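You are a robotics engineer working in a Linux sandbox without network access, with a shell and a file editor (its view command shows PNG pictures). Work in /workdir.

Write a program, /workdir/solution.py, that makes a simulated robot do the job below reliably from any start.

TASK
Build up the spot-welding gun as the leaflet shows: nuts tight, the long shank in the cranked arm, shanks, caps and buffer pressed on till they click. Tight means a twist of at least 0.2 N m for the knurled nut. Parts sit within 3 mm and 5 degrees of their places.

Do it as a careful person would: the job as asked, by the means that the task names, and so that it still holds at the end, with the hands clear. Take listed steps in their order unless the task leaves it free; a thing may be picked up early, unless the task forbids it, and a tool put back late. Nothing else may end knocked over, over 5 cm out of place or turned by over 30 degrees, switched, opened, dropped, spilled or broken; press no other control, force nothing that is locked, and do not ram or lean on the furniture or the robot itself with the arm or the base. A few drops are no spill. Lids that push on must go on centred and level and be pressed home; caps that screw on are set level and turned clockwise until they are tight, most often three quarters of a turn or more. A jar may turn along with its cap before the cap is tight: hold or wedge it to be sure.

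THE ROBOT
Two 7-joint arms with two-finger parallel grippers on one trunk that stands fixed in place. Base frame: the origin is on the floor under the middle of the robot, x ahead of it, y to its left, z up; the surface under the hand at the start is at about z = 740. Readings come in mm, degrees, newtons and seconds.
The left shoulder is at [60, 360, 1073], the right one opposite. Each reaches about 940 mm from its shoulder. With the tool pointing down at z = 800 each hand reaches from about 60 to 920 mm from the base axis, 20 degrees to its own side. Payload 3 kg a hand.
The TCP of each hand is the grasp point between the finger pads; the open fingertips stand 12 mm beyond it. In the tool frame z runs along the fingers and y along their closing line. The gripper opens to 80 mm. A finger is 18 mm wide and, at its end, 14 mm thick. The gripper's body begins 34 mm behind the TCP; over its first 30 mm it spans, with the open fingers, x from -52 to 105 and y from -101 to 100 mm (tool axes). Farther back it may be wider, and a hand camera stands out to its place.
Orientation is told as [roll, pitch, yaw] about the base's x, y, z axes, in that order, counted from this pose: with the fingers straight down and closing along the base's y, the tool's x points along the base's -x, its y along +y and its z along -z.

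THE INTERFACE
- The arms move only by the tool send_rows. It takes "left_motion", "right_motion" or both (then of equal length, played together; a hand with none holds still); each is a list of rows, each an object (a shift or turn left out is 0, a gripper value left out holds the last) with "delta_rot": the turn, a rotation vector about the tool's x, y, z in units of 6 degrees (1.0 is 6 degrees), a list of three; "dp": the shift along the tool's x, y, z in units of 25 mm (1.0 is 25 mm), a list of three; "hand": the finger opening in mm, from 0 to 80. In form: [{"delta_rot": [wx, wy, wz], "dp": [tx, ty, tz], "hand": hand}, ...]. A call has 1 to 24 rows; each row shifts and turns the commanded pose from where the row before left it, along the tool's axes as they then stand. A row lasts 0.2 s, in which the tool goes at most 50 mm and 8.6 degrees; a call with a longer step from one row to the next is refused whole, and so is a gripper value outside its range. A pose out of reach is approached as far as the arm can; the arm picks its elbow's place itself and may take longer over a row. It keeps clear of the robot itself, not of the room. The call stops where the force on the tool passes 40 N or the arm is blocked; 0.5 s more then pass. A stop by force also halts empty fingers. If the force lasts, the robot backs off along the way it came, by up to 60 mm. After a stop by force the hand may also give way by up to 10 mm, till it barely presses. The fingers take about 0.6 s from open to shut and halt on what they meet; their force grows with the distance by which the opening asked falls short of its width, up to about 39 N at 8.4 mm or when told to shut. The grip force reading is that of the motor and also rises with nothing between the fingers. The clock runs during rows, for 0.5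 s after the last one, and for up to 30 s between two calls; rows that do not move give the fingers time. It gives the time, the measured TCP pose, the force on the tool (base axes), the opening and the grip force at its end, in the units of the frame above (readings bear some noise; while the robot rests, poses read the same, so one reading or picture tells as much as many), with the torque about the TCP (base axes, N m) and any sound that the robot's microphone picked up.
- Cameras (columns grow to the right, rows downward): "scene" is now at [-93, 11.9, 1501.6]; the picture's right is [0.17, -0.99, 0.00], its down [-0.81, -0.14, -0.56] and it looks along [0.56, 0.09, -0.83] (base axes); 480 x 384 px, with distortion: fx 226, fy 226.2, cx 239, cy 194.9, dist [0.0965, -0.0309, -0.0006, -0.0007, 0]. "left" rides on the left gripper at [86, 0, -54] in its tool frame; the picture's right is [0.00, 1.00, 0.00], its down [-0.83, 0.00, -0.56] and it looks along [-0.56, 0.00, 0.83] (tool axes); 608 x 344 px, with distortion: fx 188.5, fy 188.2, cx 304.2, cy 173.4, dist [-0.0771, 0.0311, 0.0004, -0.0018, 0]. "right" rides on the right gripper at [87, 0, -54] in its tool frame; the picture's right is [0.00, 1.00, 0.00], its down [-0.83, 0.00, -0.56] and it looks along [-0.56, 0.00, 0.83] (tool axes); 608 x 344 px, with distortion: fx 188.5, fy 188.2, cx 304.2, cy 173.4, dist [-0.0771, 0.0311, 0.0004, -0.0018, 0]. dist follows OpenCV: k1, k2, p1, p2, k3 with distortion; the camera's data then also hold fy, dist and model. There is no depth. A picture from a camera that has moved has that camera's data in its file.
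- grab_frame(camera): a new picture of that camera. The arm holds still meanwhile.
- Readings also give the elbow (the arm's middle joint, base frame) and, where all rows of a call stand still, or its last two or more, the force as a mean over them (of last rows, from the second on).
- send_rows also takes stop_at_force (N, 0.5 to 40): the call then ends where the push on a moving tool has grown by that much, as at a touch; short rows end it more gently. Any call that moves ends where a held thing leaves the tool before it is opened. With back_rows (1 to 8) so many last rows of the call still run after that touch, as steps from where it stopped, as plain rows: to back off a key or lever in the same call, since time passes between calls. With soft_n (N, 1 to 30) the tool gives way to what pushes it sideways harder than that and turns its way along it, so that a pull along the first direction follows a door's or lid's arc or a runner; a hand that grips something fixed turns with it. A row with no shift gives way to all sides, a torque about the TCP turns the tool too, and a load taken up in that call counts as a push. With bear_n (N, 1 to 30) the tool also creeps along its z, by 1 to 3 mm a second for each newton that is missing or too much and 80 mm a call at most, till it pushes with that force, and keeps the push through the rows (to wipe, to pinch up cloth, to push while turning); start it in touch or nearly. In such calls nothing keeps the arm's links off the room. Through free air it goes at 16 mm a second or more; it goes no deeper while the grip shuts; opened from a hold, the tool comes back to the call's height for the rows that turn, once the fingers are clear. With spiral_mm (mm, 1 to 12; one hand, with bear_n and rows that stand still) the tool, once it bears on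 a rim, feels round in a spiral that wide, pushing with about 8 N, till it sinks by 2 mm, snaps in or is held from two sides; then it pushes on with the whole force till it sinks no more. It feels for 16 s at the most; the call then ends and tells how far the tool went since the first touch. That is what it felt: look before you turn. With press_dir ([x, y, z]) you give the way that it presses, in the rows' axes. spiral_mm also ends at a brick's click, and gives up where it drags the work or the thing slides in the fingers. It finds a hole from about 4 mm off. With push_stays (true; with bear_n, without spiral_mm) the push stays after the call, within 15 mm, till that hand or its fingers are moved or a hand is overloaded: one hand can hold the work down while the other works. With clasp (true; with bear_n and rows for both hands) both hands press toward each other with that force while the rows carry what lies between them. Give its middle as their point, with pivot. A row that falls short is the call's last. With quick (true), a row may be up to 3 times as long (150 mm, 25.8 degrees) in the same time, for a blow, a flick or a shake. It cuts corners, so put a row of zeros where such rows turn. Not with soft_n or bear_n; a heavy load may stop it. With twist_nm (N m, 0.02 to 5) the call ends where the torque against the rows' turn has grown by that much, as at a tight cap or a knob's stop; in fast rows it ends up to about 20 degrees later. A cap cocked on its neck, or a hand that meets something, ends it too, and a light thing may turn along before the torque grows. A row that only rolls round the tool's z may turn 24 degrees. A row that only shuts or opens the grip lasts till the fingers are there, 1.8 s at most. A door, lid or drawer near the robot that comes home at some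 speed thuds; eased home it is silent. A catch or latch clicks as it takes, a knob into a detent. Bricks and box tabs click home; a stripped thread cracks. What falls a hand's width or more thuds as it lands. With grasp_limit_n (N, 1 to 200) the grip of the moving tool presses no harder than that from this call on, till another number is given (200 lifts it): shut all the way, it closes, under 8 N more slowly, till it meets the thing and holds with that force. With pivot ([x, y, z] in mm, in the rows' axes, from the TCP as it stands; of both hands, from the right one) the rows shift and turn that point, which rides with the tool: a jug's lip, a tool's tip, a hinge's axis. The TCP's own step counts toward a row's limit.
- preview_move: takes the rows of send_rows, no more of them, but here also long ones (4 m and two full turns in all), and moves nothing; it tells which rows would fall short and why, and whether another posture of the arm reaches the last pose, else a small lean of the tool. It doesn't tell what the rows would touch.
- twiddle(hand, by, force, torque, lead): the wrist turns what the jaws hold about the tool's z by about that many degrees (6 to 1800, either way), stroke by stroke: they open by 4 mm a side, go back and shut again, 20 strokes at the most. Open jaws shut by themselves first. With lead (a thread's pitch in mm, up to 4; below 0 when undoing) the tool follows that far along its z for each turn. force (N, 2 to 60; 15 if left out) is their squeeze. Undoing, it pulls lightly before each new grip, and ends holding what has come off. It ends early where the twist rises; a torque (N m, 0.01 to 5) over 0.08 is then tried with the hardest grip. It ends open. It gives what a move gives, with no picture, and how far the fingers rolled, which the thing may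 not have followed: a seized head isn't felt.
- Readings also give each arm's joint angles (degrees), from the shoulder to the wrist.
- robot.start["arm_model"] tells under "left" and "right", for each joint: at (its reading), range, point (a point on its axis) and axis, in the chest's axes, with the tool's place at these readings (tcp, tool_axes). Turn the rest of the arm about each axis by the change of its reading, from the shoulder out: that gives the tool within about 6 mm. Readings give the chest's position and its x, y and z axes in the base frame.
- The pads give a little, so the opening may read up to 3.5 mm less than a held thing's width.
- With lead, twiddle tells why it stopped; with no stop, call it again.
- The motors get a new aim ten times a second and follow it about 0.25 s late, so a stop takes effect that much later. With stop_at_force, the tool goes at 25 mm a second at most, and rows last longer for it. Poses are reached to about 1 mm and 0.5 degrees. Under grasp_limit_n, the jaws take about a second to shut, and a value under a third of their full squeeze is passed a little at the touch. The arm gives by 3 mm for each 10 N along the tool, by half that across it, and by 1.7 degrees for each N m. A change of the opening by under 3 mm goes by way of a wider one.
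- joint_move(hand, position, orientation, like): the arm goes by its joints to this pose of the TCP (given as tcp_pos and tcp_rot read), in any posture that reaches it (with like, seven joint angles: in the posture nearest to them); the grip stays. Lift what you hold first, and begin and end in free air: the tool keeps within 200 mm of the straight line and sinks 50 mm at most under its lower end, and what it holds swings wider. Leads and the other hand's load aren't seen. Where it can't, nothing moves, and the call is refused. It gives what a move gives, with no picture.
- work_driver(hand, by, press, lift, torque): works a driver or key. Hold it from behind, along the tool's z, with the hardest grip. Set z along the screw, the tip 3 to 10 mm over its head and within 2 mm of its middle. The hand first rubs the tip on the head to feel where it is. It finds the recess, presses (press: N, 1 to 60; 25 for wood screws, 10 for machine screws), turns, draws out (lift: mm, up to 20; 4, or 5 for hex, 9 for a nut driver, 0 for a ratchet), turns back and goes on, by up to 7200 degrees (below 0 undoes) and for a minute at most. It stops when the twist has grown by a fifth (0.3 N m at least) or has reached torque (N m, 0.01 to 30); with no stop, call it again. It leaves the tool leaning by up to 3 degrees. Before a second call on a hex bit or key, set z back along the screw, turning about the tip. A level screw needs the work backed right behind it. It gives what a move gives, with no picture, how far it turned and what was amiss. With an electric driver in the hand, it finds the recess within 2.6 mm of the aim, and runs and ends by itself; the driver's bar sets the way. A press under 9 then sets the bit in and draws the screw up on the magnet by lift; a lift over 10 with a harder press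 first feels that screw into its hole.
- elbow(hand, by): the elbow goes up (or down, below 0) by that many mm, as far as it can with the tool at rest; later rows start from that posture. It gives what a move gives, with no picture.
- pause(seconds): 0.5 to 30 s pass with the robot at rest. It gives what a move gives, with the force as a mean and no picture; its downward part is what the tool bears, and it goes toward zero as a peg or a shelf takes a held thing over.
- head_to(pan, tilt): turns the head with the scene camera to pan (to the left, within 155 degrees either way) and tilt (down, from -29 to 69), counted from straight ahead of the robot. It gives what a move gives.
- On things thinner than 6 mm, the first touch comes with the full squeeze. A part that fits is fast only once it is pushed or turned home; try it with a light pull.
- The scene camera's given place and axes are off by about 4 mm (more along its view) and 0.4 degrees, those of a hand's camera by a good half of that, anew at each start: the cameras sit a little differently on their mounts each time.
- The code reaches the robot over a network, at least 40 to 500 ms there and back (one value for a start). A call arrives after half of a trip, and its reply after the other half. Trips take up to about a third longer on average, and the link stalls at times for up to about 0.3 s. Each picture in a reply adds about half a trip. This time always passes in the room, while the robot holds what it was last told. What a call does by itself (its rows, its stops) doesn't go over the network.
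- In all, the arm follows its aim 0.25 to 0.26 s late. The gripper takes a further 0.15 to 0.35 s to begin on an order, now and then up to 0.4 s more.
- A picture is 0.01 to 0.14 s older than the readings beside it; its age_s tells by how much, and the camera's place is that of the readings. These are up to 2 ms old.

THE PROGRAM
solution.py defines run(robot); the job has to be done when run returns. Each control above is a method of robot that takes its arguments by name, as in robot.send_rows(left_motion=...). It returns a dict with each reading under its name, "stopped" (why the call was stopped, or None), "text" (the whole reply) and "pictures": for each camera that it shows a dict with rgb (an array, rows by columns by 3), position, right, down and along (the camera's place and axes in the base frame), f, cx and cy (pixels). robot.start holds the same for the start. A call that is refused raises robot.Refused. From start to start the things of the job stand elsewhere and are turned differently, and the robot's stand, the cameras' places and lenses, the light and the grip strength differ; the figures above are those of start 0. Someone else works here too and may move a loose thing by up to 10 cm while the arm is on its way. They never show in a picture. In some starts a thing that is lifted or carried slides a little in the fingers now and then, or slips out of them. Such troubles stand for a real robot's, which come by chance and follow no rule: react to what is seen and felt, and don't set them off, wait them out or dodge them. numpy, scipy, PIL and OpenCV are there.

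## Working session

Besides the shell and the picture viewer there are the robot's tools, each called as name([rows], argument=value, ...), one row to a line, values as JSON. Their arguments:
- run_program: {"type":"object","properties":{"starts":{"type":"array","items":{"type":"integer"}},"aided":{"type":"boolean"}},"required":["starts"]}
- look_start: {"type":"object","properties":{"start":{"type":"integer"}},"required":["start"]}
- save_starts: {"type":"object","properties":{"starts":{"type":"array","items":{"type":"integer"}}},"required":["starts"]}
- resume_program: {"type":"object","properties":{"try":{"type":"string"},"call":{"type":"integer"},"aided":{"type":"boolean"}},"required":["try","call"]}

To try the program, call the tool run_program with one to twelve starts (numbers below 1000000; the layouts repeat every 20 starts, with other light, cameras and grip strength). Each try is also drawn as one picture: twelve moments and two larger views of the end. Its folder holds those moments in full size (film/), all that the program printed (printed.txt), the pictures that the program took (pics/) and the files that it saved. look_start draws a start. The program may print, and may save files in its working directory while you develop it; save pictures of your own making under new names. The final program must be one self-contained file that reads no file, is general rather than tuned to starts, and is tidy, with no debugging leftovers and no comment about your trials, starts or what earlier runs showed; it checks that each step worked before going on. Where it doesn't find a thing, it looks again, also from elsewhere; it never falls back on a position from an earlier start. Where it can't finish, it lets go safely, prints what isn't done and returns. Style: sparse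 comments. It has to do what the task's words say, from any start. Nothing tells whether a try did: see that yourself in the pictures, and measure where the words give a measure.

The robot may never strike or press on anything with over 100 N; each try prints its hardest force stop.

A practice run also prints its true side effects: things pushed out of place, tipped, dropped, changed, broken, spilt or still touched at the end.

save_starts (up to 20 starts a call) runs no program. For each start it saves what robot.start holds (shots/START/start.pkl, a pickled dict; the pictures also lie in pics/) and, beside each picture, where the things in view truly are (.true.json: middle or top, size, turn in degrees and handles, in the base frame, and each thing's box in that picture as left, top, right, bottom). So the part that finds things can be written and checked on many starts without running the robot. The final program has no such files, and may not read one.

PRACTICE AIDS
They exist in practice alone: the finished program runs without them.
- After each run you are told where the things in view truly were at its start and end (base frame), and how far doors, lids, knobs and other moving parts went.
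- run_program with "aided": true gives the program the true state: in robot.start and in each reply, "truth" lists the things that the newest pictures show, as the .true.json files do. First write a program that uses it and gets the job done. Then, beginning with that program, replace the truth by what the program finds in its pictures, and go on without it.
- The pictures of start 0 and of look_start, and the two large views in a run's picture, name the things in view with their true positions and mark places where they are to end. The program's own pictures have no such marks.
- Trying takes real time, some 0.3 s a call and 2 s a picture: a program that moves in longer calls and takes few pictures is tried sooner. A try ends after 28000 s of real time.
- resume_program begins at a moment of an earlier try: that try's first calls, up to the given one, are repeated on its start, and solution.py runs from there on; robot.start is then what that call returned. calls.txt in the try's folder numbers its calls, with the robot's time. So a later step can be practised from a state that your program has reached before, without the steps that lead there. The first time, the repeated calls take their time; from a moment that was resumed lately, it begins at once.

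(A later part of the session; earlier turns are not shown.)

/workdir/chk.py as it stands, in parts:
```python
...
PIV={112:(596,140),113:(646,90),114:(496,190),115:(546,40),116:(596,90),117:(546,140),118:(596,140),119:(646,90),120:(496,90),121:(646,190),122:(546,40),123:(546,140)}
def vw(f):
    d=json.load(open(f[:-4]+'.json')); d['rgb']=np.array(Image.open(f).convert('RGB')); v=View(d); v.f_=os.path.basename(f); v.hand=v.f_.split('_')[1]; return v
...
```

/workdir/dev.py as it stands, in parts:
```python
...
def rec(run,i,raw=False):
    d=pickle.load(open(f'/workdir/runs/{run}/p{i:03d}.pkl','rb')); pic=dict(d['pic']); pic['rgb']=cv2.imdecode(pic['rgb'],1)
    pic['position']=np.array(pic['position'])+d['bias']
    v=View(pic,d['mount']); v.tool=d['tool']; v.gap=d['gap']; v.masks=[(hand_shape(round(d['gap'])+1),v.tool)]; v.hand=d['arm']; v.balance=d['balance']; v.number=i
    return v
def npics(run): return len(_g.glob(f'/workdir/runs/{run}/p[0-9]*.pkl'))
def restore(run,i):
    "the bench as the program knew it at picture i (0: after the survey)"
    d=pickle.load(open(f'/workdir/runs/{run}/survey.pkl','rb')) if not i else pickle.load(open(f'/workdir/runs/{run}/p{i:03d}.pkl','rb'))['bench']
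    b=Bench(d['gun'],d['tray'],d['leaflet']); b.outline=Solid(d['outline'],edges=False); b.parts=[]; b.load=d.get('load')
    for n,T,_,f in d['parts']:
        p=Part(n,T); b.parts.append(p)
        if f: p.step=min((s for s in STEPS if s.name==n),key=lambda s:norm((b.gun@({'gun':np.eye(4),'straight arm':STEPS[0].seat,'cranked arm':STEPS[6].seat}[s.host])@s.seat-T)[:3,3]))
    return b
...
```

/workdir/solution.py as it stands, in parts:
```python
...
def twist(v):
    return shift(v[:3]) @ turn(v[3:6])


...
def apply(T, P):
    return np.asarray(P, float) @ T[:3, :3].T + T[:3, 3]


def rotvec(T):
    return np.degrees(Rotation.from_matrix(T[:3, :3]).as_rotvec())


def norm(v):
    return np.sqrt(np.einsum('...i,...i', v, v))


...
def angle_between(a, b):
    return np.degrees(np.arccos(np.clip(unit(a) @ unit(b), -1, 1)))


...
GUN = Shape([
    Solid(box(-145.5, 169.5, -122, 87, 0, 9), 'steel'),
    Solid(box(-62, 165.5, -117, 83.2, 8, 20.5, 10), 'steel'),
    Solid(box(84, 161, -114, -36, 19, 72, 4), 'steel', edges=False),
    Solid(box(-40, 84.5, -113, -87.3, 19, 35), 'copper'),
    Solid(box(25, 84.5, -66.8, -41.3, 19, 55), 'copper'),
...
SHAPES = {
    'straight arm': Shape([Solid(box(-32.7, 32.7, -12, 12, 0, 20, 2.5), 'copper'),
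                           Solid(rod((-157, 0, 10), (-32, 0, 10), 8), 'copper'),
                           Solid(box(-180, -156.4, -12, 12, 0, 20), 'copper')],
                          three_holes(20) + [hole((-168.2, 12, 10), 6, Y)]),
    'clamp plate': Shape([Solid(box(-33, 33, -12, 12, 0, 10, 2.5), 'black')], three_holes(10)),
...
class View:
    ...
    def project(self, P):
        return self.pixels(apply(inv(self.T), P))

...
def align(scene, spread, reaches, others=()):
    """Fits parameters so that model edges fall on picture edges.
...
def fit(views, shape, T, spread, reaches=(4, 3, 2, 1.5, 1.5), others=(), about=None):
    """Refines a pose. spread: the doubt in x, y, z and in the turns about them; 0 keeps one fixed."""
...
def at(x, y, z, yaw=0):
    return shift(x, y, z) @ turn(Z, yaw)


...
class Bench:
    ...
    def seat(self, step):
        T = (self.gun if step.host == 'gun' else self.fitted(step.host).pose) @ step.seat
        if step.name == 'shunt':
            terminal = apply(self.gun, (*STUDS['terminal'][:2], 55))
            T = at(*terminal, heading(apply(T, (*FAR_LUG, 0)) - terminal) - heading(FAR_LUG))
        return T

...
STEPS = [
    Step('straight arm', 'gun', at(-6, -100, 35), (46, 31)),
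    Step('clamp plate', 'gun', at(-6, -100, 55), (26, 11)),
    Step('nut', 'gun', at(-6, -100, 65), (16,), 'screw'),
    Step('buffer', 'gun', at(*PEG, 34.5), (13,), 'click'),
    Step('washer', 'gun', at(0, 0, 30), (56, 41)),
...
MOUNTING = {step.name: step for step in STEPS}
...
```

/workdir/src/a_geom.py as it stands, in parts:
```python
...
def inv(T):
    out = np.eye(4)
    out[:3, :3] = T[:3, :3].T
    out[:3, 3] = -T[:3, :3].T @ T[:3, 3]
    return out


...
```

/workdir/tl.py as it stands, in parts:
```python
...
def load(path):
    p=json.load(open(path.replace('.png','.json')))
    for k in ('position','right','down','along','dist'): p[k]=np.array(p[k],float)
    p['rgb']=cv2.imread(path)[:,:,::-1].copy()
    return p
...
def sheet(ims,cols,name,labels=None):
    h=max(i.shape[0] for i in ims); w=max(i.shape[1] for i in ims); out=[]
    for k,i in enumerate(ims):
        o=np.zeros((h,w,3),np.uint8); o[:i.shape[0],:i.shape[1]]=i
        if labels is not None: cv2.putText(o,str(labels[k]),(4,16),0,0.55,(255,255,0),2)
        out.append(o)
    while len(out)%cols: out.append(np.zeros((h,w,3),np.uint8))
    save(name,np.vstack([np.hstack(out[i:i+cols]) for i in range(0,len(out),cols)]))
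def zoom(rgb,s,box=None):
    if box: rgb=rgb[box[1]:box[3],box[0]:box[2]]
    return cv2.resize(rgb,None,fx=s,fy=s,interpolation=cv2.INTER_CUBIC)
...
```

View /workdir/v/a.png

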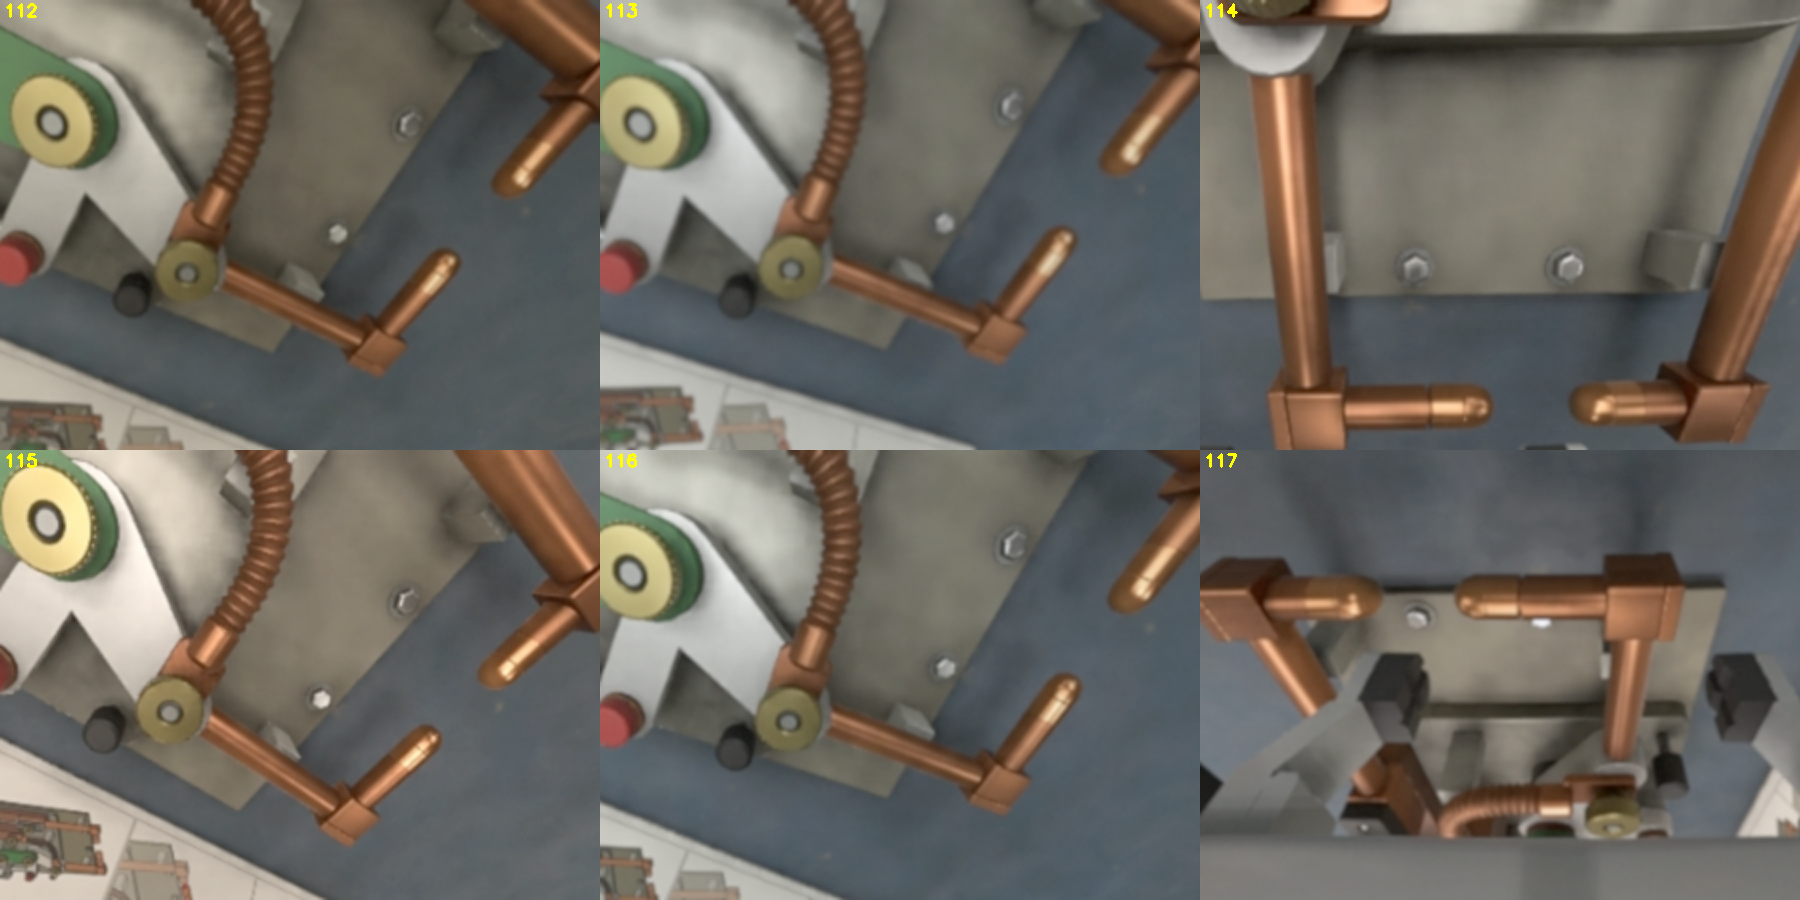

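View /workdir/v/b.png

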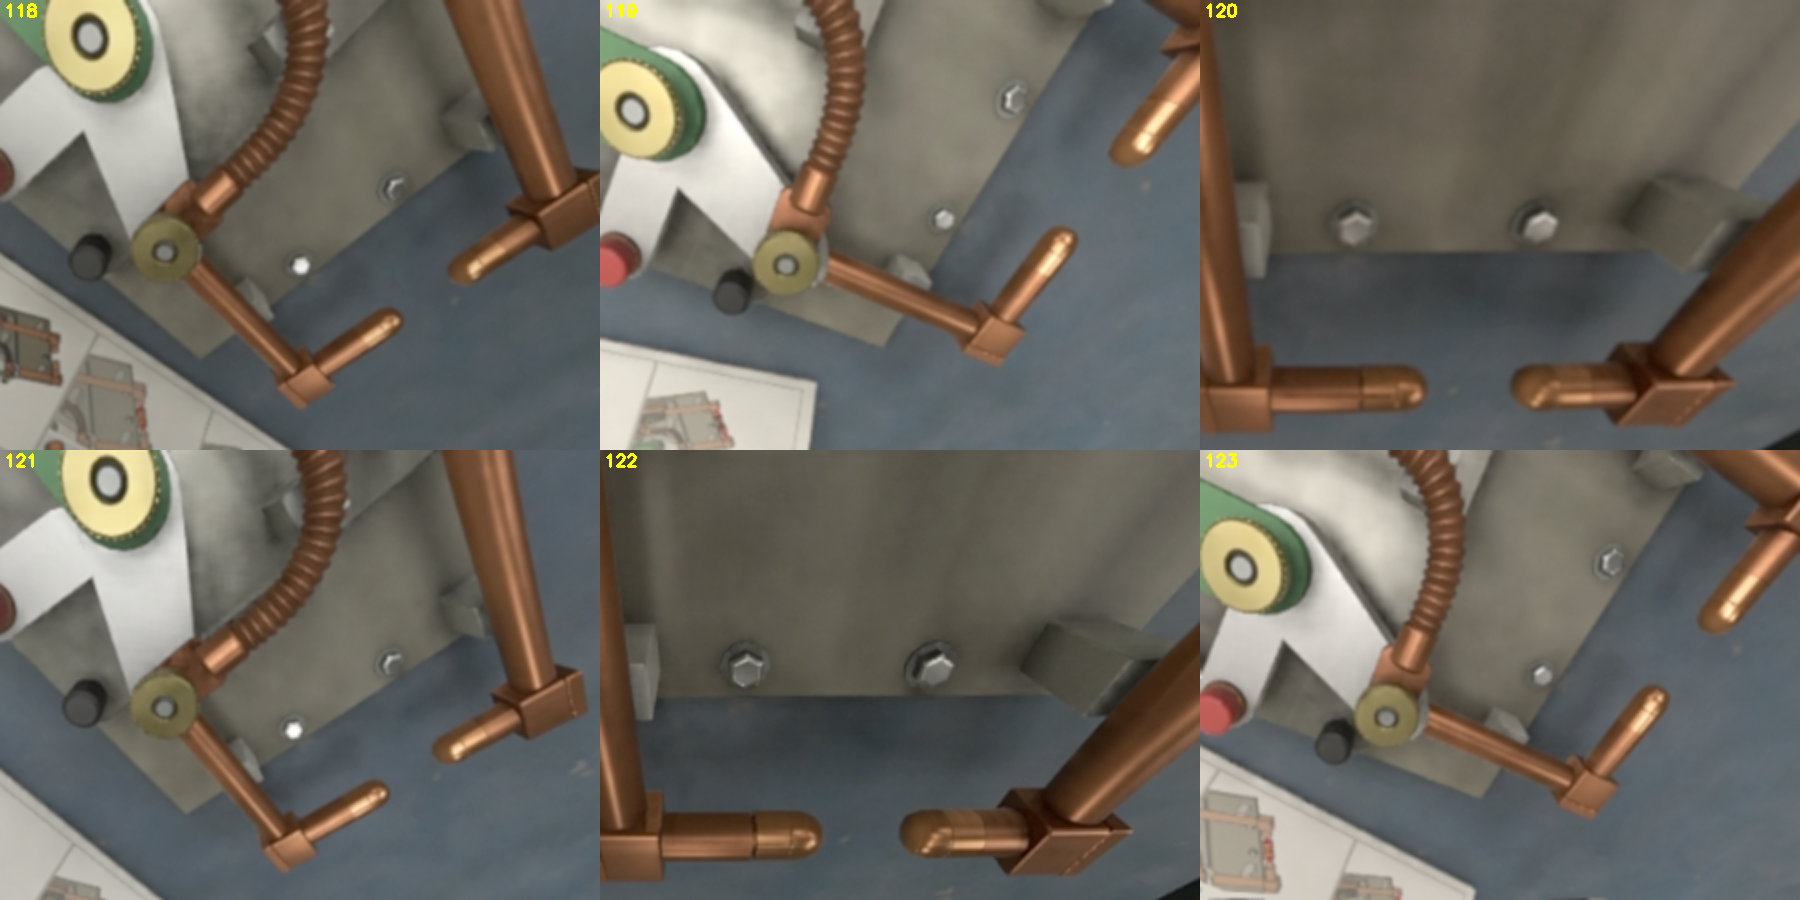

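```bash
cd /workdir; export OMP_NUM_THREADS=1 PYTHONPATH=.:$PYTHONPATH; cat > chk2.py <<'E'
exec(open('chk.py').read().split('ims=[]')[0])
ims=[];lab=[]
for s,p in PIV.items():
    fs=sorted(glob.glob(f'runs/023_start{s}/pics/*t.png'),key=lambda f:int(os.path.basename(f).split('_')[0]))
    gun=at(*p,740,-90); cal={}
    allv=[vw(f) for f in fs[2:26]]
    for h in('left.png','right.png'):
        own=[v for v in allv if v.hand==h][:4]
        x=align(lambda x:[(v,v.given@twist(x[:6]),GUN,gun@at(*x[6:10])) for v in own],(2,2,3,.2,.2,.2,3,3,.3,1),(6,4,3,2,1.5,1.5)); cal[h]=twist(x[:6]),gun@at(*x[6:10])
    vs=[vw(f) for f in fs[-3:]]
    for v in vs: v.T=v.given@cal[v.hand][0]
    vs=[v for v in vs if v.hand==vs[0].hand]; g=cal[vs[0].hand][1]; n='cranked arm'; out=[]
    H=fit(vs,SHAPES[n],g@MOUNTING[n].seat,(.5,.5,0,0,0,1.5),(5,3,2,1.5),about=g@MOUNTING[n].seat)
    for st in STEPS[17::2]:
        T=H@st.seat; P=fit(vs,SHAPES[st.name],T,(2,2,0,0,0,3),(3,2,1.5)); c=SHAPES[st.name].centre; N=g@MOUNTING[n].seat@st.seat
        out.append('%s: socket %.1f mm, gun %.1f mm %.0f deg'%(st.name,norm(apply(P,c)-apply(T,c)),norm(apply(P,c)-apply(N,c)),angle_between(P[:3,2],N[:3,2])))
    print(s,[v.f_ for v in vs],' | '.join(out))
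    v=vs[0]; c=v.project(apply(g,(-174,5,45))); lo=np.clip(c-(45,40),0,v.size-(90,80)).astype(int)
    ims.append(gam(zoom(np.clip(v.img,0,255).astype(np.uint8),4,[*lo,*(lo+(90,80))]),0.7)); lab.append(str(s))
sheet(ims,4,'v/a.png',lab)
E
timeout 300 python chk2.py; cat runs/023_start*/calls.txt | cut -d' ' -f4- | sort | uniq -c; cmp solution.py runs/023_start123/solution.py && echo same
```

```text
112 ['1382_left.png', '1385_left.png', '1387_left.png'] long shank: socket 1.5 mm, gun 0.3 mm 0 deg | cap: socket 1.8 mm, gun 3.2 mm 1 deg
113 ['1355_left.png', '1357_left.png', '1359_left.png'] long shank: socket 0.6 mm, gun 2.4 mm 2 deg | cap: socket 1.9 mm, gun 3.1 mm 0 deg
114 ['1454_left.png', '1456_left.png', '1458_left.png'] long shank: socket 1.2 mm, gun 1.8 mm 1 deg | cap: socket 1.5 mm, gun 2.1 mm 1 deg
115 ['1321_left.png', '1323_left.png', '1325_left.png'] long shank: socket 0.8 mm, gun 0.4 mm 1 deg | cap: socket 1.6 mm, gun 2.5 mm 0 deg
116 ['1436_left.png', '1438_left.png', '1440_left.png'] long shank: socket 1.2 mm, gun 0.4 mm 0 deg | cap: socket 1.8 mm, gun 3.5 mm 0 deg
117 ['1307_left.png', '1309_left.png', '1311_left.png'] long shank: socket 1.0 mm, gun 0.4 mm 2 deg | cap: socket 1.7 mm, gun 2.5 mm 1 deg
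118 ['1438_left.png', '1449_left.png', '1451_left.png'] long shank: socket 1.6 mm, gun 1.6 mm 1 deg | cap: socket 1.5 mm, gun 3.0 mm 1 deg
119 ['1431_left.png', '1433_left.png', '1435_left.png'] long shank: socket 0.9 mm, gun 1.0 mm 0 deg | cap: socket 2.2 mm, gun 4.0 mm 1 deg
120 ['1931_left.png', '1933_left.png', '1935_left.png'] long shank: socket 1.4 mm, gun 0.6 mm 0 deg | cap: socket 1.7 mm, gun 2.7 mm 1 deg
121 ['1522_left.png', '1533_left.png', '1535_left.png'] long shank: socket 0.2 mm, gun 1.7 mm 2 deg | cap: socket 1.9 mm, gun 3.8 mm 1 deg
122 ['1357_left.png', '1359_left.png', '1361_left.png'] long shank: socket 1.4 mm, gun 1.1 mm 0 deg | cap: socket 1.7 mm, gun 2.1 mm 0 deg
123 ['1348_left.png', '1350_left.png', '1352_left.png'] long shank: socket 1.3 mm, gun 0.4 mm 0 deg | cap: socket 1.9 mm, gun 3.3 mm 1 deg
    221 elbow
   1647 grab_frame
  14663 send_rows
same
```

View /workdir/v/a.png

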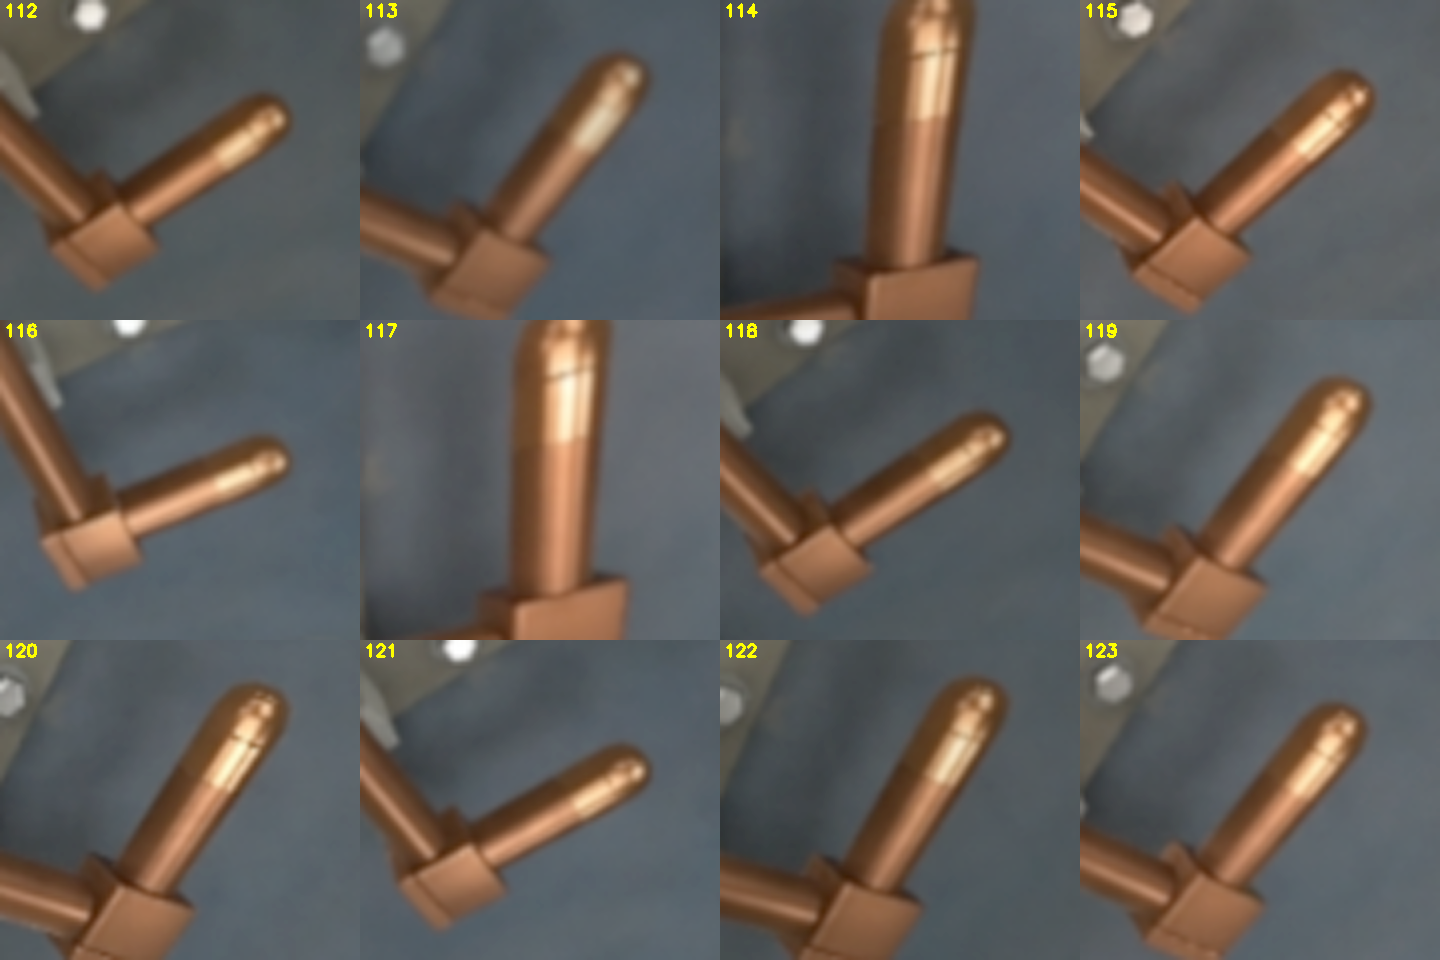

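```bash
cd /workdir; export OMP_NUM_THREADS=1 PYTHONPATH=.:$PYTHONPATH; cat endpose.py; cat > chk3.py <<'E'
from dev import *
import glob
d=pickle.load(open('runs/022_start100/p%03d.pkl'%npics('022_start100'),'rb'))
for t in d['truth']:
    if any(w in t['name'] for w in('cap','crank','long')) or 'centre' not in t: print(t)
for s in range(100,112):
    if s==106: continue
    run=f'022_start{s}'; n=npics(run); b=restore(run,n); vs=[rec(run,i) for i in range(n-2,n+1)]; vs=[v for v in vs if v.hand==vs[0].hand]
    tr=[t for i in range(n-1,n+1) for t in pickle.load(open(f'runs/{run}/p{i:03d}.pkl','rb'))['truth'] if 'centre' in t]
    g=b.gun; piv=min((np.array(t['centre']) for t in tr if 'nut' in t['name']),key=lambda c:norm(c[:2]-g[:2,3])); G=at(*piv[:2],740,-90)
    h='cranked arm'; H=fit(vs,SHAPES[h],g@MOUNTING[h].seat,(.5,.5,0,0,0,1.5),(5,3,2,1.5),about=g@MOUNTING[h].seat)
    st=STEPS[19]; T=H@st.seat; P=fit(vs,SHAPES['cap'],T,(2,2,0,0,0,3),(3,2,1.5)); c=SHAPES['cap'].centre; N=apply(MOUNTING[h].seat@st.seat,c)
    cap=min((t for t in tr if 'cap' in t['name']),key=lambda t:norm(t['centre']-apply(P,c))); cr=[t for t in tr if 'crank' in t['name']][-1]
    print(s,'seen',apply(inv(g)@P,c)-N,'true',apply(inv(G),cap['centre'])-N,'crank',apply(inv(G),cr['centre']),cr['yaw'])
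E
timeout 300 python chk3.py
```

```text
"python endpose.py RUNPREFIX : last truth of each part against its nominal seat (aided runs)"
from dev import *
import glob
for r in sorted(glob.glob(f'runs/{sys.argv[1]}*')):
    run=r.split('/')[-1]; n=npics(run); b=restore(run,n); rows=[]
    T=[pickle.load(open(f'{r}/p{i:03d}.pkl','rb'))['truth'] for i in range(n,max(n-14,0),-1)]
    for k,s in enumerate(STEPS):
        seat=b.gun@{'gun':np.eye(4),'straight arm':STEPS[0].seat,'cranked arm':STEPS[6].seat}[s.host]@s.seat
        P=apply(seat,SHAPES[s.name].points); loc=SHAPES[s.name].points; c=apply(seat,(loc.min(0)+loc.max(0))/2)
        for t in T:
            ts=[x for x in t if 'centre' in x and all(w in x['name'].split() for w in s.name.split()) and norm(x['centre']-c)<15]
            if ts: break
        if not ts: rows.append(f'{k}:?'); continue
        d=b.gun[:3,:3].T@(ts[0]['centre']-c); tilt=ts[0]['tilt']-(90 if s.name in ELECTRODE else 0)
        yaw=0 if s.name in ROUND else wrap(ts[0]['yaw']-heading(seat[:3,0]),180)
        if norm(d)>1.7 or abs(tilt)>1 or abs(yaw)>1.5: rows.append('%d %s %s t%d y%.0f'%(k,s.name,d.round(1),tilt,yaw))
    print(run,'; '.join(rows))
{'name': 'cranked moving arm', 'centre': [525.0, 174.0, 795.0], 'size': [208.0, 94.0, 40.0], 'yaw': -91.0, 'tilt': 0, 'foot_top_z': [775.0, 815.0]}Traceback (most recent call last):
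  File "/workdir/chk3.py", line 13, in <module>
    cap=min((t for t in tr if 'cap' in t['name']),key=lambda t:norm(t['centre']-apply(P,c))); cr=[t for t in tr if 'crank' in t['name']][-1]
ValueError: min() iterable argument is empty
```

```bash
cd /workdir; export OMP_NUM_THREADS=1 PYTHONPATH=.:$PYTHONPATH; cat > chk3.py <<'E'
from dev import *
import glob
D=[]
for r in sorted(glob.glob('runs/019_*')+glob.glob('runs/02[012]_*')):
    if open(r+'/printed.txt').read().strip(): continue
    run=r[5:]; n=npics(run); b=restore(run,n); vs=[rec(run,i) for i in range(n-2,n+1)]; vs=[v for v in vs if v.hand==vs[0].hand]
    tr=[t for i in range(n-2,n+1) for t in pickle.load(open(f'runs/{run}/p{i:03d}.pkl','rb'))['truth'] if 'centre' in t]
    g=b.gun; piv=min((np.array(t['centre']) for t in tr if 'nut' in t['name']),key=lambda c:norm(c[:2]-g[:2,3])); G=at(*piv[:2],740,-90)
    h='cranked arm'; H=fit(vs,SHAPES[h],g@MOUNTING[h].seat,(.5,.5,0,0,0,1.5),(5,3,2,1.5),about=g@MOUNTING[h].seat)
    st=STEPS[19]; T=H@st.seat; P=fit(vs,SHAPES['cap'],T,(2,2,0,0,0,3),(3,2,1.5)); c=SHAPES['cap'].centre; N=apply(MOUNTING[h].seat@st.seat,c)
    cr=[t for t in tr if 'crank' in t['name']][-1]; L=apply(MOUNTING[h].seat@STEPS[17].seat,SHAPES['long shank'].centre)
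    cap=[(apply(inv(G),t['centre'])-N)[:2] for t in tr if 'cap' in t['name'] and norm(t['centre']-apply(P,c))<12][-1:]
    sh=[(apply(inv(G),t['centre'])-L)[:2] for t in tr if 'long' in t['name']][-1:]
    seen=(apply(inv(g)@P,c)-N)[:2]
    print(run,'seen',seen,'%.1f'%norm(seen),'true cap',cap,'true shank',sh,'crank',apply(inv(G),cr['centre'])[:2],cr['yaw'])
E
timeout 300 python chk3.py
```

```text
019_start64 seen [-3.7   1.33] 3.9 true cap [] true shank [] crank [-83.  29.] -91.0
019_start65 seen [-3.12  0.86] 3.2 true cap [] true shank [] crank [-83.  28.] -90.0
019_start66 seen [-2.07  1.9 ] 2.8 true cap [] true shank [] crank [-83.  28.] -91.0
019_start68 seen [-1.61  2.02] 2.6 true cap [] true shank [] crank [-82.  29.] -91.0
019_start69 seen [-2.38  0.79] 2.5 true cap [] true shank [] crank [-83.  28.] -90.0
019_start70 seen [-2.43 -0.4 ] 2.5 true cap [] true shank [] crank [-83.  27.] -90.0
019_start72 seen [-3.34 -1.04] 3.5 true cap [] true shank [] crank [-83.  27.] -90.0
019_start73 seen [-2.62  1.76] 3.2 true cap [] true shank [] crank [-83.  29.] -90.0
019_start74 seen [-2.55  0.43] 2.6 true cap [] true shank [] crank [-83.  28.] -90.0
019_start75 seen [-2.35  0.77] 2.5 true cap [] true shank [] crank [-84.  28.] -90.0
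020_start76 seen [1.63 1.31] 2.1 true cap [] true shank [] crank [-83.  28.] -90.0
020_start77 seen [0.35 0.25] 0.4 true cap [] true shank [] crank [-83.  28.] -90.0
020_start78 seen [-2.05  0.23] 2.1 true cap [] true shank [] crank [-83.  27.] -90.0
020_start79 seen [-3.07  0.96] 3.2 true cap [] true shank [] crank [-84.  28.] -90.0
020_start80 seen [-1.71 -1.32] 2.2 true cap [] true shank [] crank [-83.  27.] -90.0
020_start81 seen [-0.15  1.54] 1.5 true cap [] true shank [] crank [-83.  28.] -90.0
020_start82 seen [-3.11  1.03] 3.3 true cap [] true shank [] crank [-84.  28.] -90.0
020_start84 seen [-2.88  1.37] 3.2 true cap [] true shank [] crank [-83.  28.] -90.0
020_start85 seen [-3.39  1.22] 3.6 true cap [] true shank [] crank [-84.  28.] -90.0
020_start86 seen [-2.62  1.93] 3.3 true cap [] true shank [] crank [-83.  29.] -91.0
021_start88 seen [1.26 1.15] 1.7 true cap [] true shank [] crank [-83.  28.] -90.0
021_start89 seen [-2.52  0.68] 2.6 true cap [] true shank [] crank [-84.  28.] -90.0
021_start90 seen [-2.63  0.92] 2.8 true cap [] true shank [] crank [-83.  28.] -90.0
021_start91 seen [-2.33  0.75] 2.4 true cap [] true shank [] crank [-83.  28.] -90.0
021_start92 seen [-1.72 -0.69] 1.9 true cap [] true shank [] crank [-83.  27.] -90.0
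021_start93 seen [-2.55  0.21] 2.6 true cap [] true shank [] crank [-84.  28.] -90.0
021_start96 seen [-1.4  1.5] 2.0 true cap [] true shank [] crank [-82.  28.] -91.0
021_start97 seen [-2.54  1.12] 2.8 true cap [] true shank [] crank [-83.  28.] -90.0
021_start98 seen [-2.61 -0.39] 2.6 true cap [] true shank [] crank [-83.  28.] -90.0
021_start99 seen [1.82 1.43] 2.3 true cap [] true shank [] crank [-83.  28.] -90.0
022_start100 seen [-3.1  2.4] 3.9 true cap [] true shank [] crank [-84.  29.] -91.0
022_start101 seen [-2.9   1.84] 3.4 true cap [] true shank [] crank [-84.  29.] -90.0
022_start102 seen [-2.75  0.93] 2.9 true cap [] true shank [] crank [-83.  28.] -90.0
022_start103 seen [0.42 1.95] 2.0 true cap [] true shank [] crank [-84.  29.] -90.0
022_start104 seen [-3.27  1.36] 3.5 true cap [] true shank [] crank [-84.  28.] -90.0
022_start105 seen [-2.5   1.51] 2.9 true cap [] true shank [] crank [-84.  29.] -90.0
022_start107 seen [-2.35  1.58] 2.8 true cap [] true shank [array([-2.3 ,  1.05])] crank [-84.  29.] -90.0
022_start108 seen [-2.64  0.88] 2.8 true cap [] true shank [] crank [-83.  28.] -91.0
022_start109 seen [-2.7   1.59] 3.1 true cap [] true shank [] crank [-83.  28.] -91.0
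022_start110 seen [-2.25 -0.02] 2.2 true cap [] true shank [] crank [-83.  28.] -90.0
022_start111 seen [-2.38  1.75] 3.0 true cap [] true shank [] crank [-83.  28.] -91.0
```

```bash
cd /workdir; export OMP_NUM_THREADS=1 PYTHONPATH=.:$PYTHONPATH; sed -e "s/out.append('%s: socket.*/out.append('%s %s'%(st.name,((apply(P,c)-apply(N,c))@g[:3,:3])[:2]))/" chk2.py > chk4.py; timeout 200 python chk4.py | cut -d']' -f2- | paste <(seq 112 123) -
cat > chk5.py <<'E'
exec(open('chk.py').read().split('ims=[]')[0])
s=int(sys.argv[1]); fs=sorted(glob.glob(f'runs/023_start{s}/pics/*t.png'),key=lambda f:int(os.path.basename(f).split('_')[0]))[22:]
ims=[gam(cv2.resize(np.array(Image.open(f).convert('RGB'))[90:310,184:424],(130,120),interpolation=cv2.INTER_AREA),0.7) for f in fs]
sheet(ims,14,sys.argv[2],[os.path.basename(f)[:-7] for f in fs])
E
python chk5.py 121 v/a.png; python chk5.py 120 v/b.png
```

```text
112	 long shank [0.11 0.33] | cap [-3.13  0.54]
113	 long shank [-2.2  -1.08] | cap [-3.11 -0.17]
114	 long shank [-1.57 -0.82] | cap [-2.02  0.54]
115	 long shank [-0.21 -0.32] | cap [-2.43  0.69]
116	 long shank [-0.37  0.22] | cap [-3.36  0.82]
117	 long shank [ 0.25 -0.25] | cap [-2.1   1.34]
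118	 long shank [1.02 1.19] | cap [-2.28  1.91]
119	 long shank [-0.42  0.86] | cap [-3.63  1.75]
120	 long shank [0.64 0.07] | cap [-2.42  1.21]
121	 long shank [-1.07  1.33] | cap [-3.31  1.8 ]
122	 long shank [ 0.88 -0.7 ] | cap [-2.08  0.42]
123	 long shank [0.24 0.33] | cap [-2.94  1.52]
```

View /workdir/v/a.png

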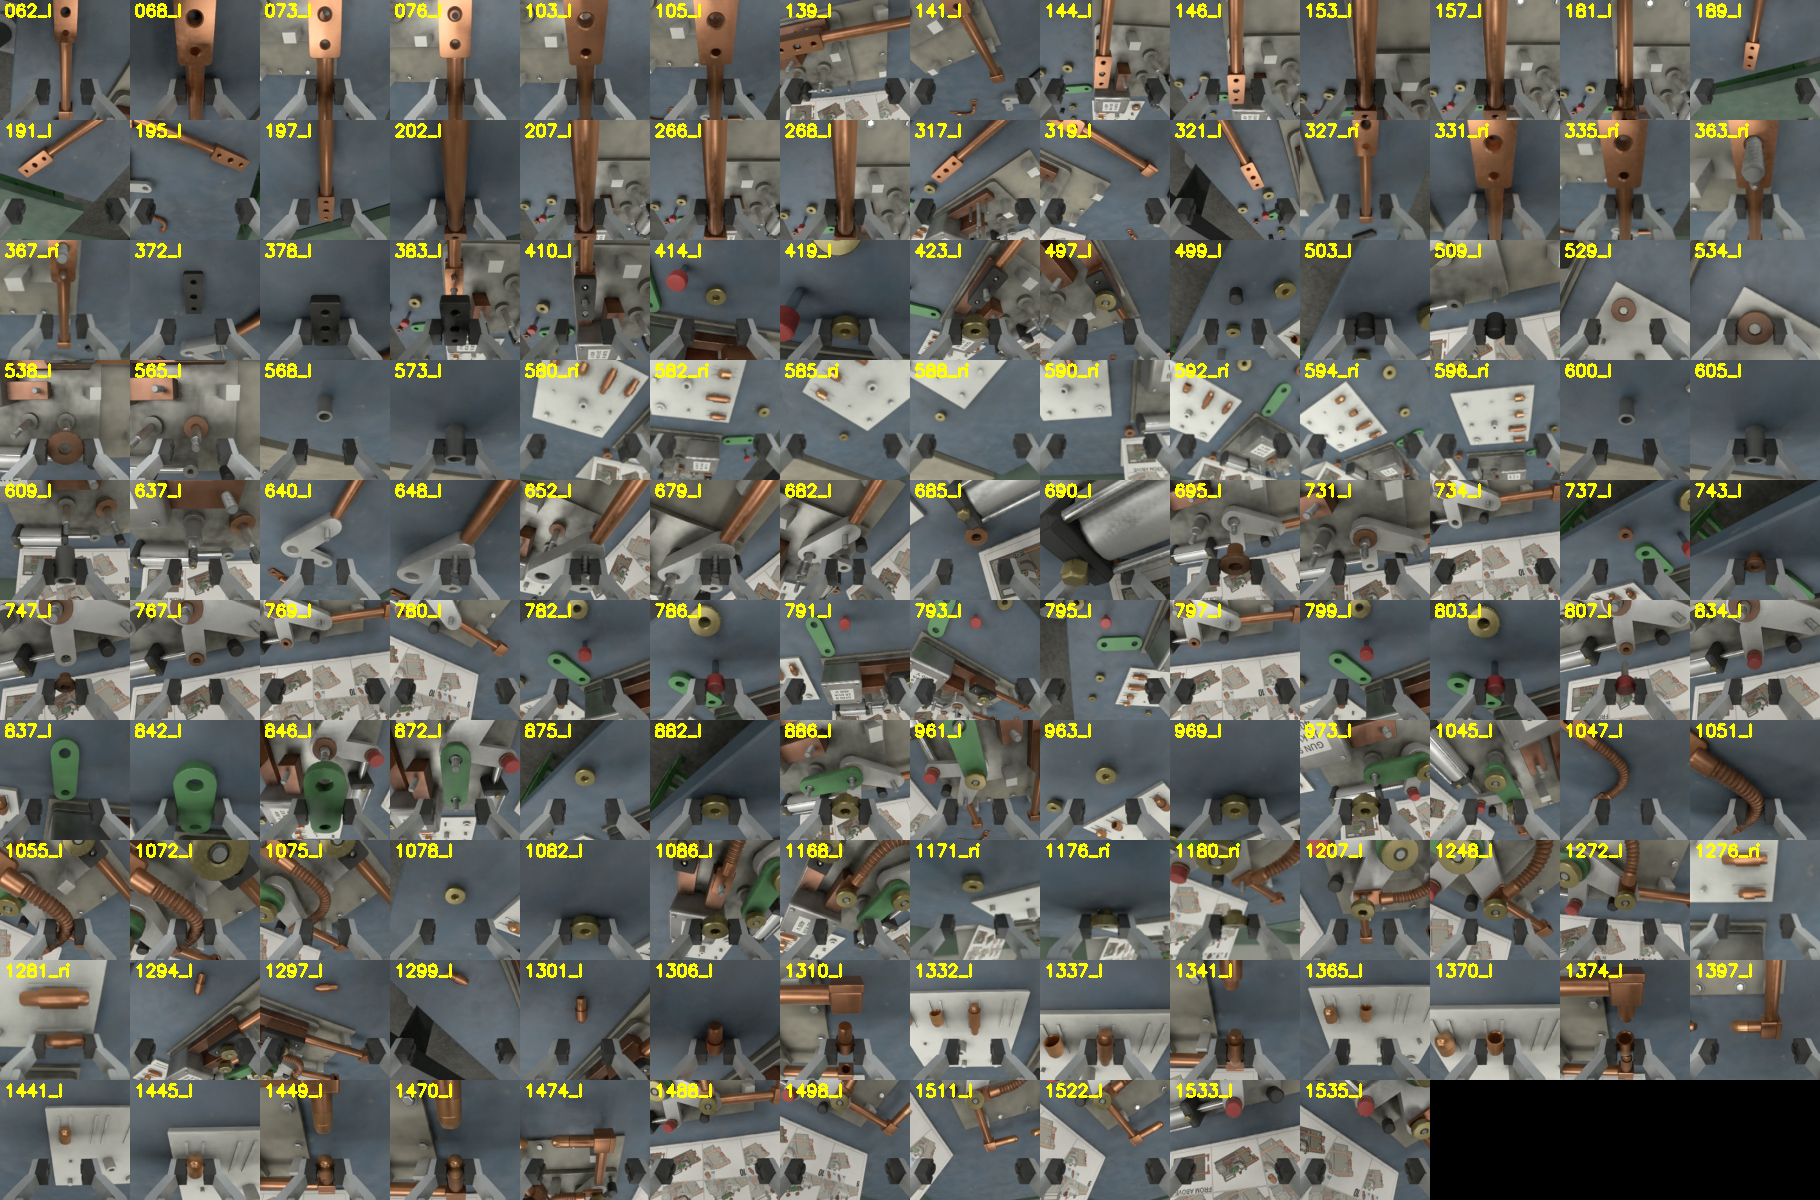

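```bash
cd /workdir; export OMP_NUM_THREADS=1 PYTHONPATH=.:$PYTHONPATH; cat > chk6.py <<'E'
exec(open('chk.py').read().split('ims=[]')[0])
ims=[];lab=[]
for s in PIV:
    fs=sorted(glob.glob(f'runs/023_start{s}/pics/*t.png'),key=lambda f:int(os.path.basename(f).split('_')[0]))[2:]
    V=[vw(f) for f in fs]; N=[int(v.f_.split('_')[0]) for v in V]; M={}
    for h in('left.png','right.png'):
        A=np.array([v.img.mean(2) for v in V[:22] if v.hand==h][:8]); m=A.max(0); m[:200]=255; m[:,:200]=255; m[:,410:]=255
        M[h]=m<np.sort(m.ravel())[500],np.sort(m.ravel())[500]
    wide=[(v.img.mean(2)[M[v.hand][0]]<M[v.hand][1]+6).mean()>0.8 for v in V]; o=[]
    for i in range(18,len(V)-2):
        d=V[i].eye-V[i+1].eye
        if V[i].hand==V[i+1].hand and 38<d[2]<52 and norm(d[:2])<12 and norm(rotvec(inv(V[i].T)@V[i+1].T))<8 and wide[i+2] and N[i+2]-N[i+1]<=9:
            o.append((N[i+1],N[i+2]-N[i+1]))
            for v in V[i+1:i+3]: ims.append(gam(cv2.resize(np.clip(v.img,0,255).astype(np.uint8)[40:310,154:454],(200,180),interpolation=cv2.INTER_AREA),0.7)); lab.append(f'{s} {v.f_[:-7]}')
    print(s,o)
sheet(ims,8,'v/a.png',lab)
E
timeout 400 python chk6.py; md5sum solution.py
```

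```text
112 []
113 []
114 []
115 []
116 []
117 [(384, 3)]
118 []
119 [(507, 6)]
120 []
121 [(573, 7), (786, 5)]
122 []
123 [(464, 9), (888, 6)]
470f67e17b6ddebb5061652a135fa43f  solution.py
```

View /workdir/v/a.png

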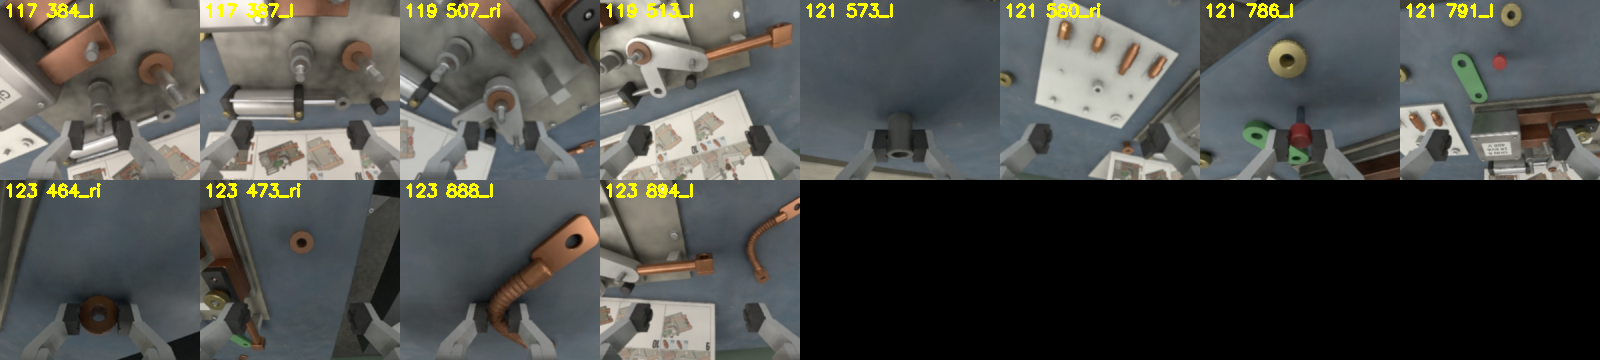

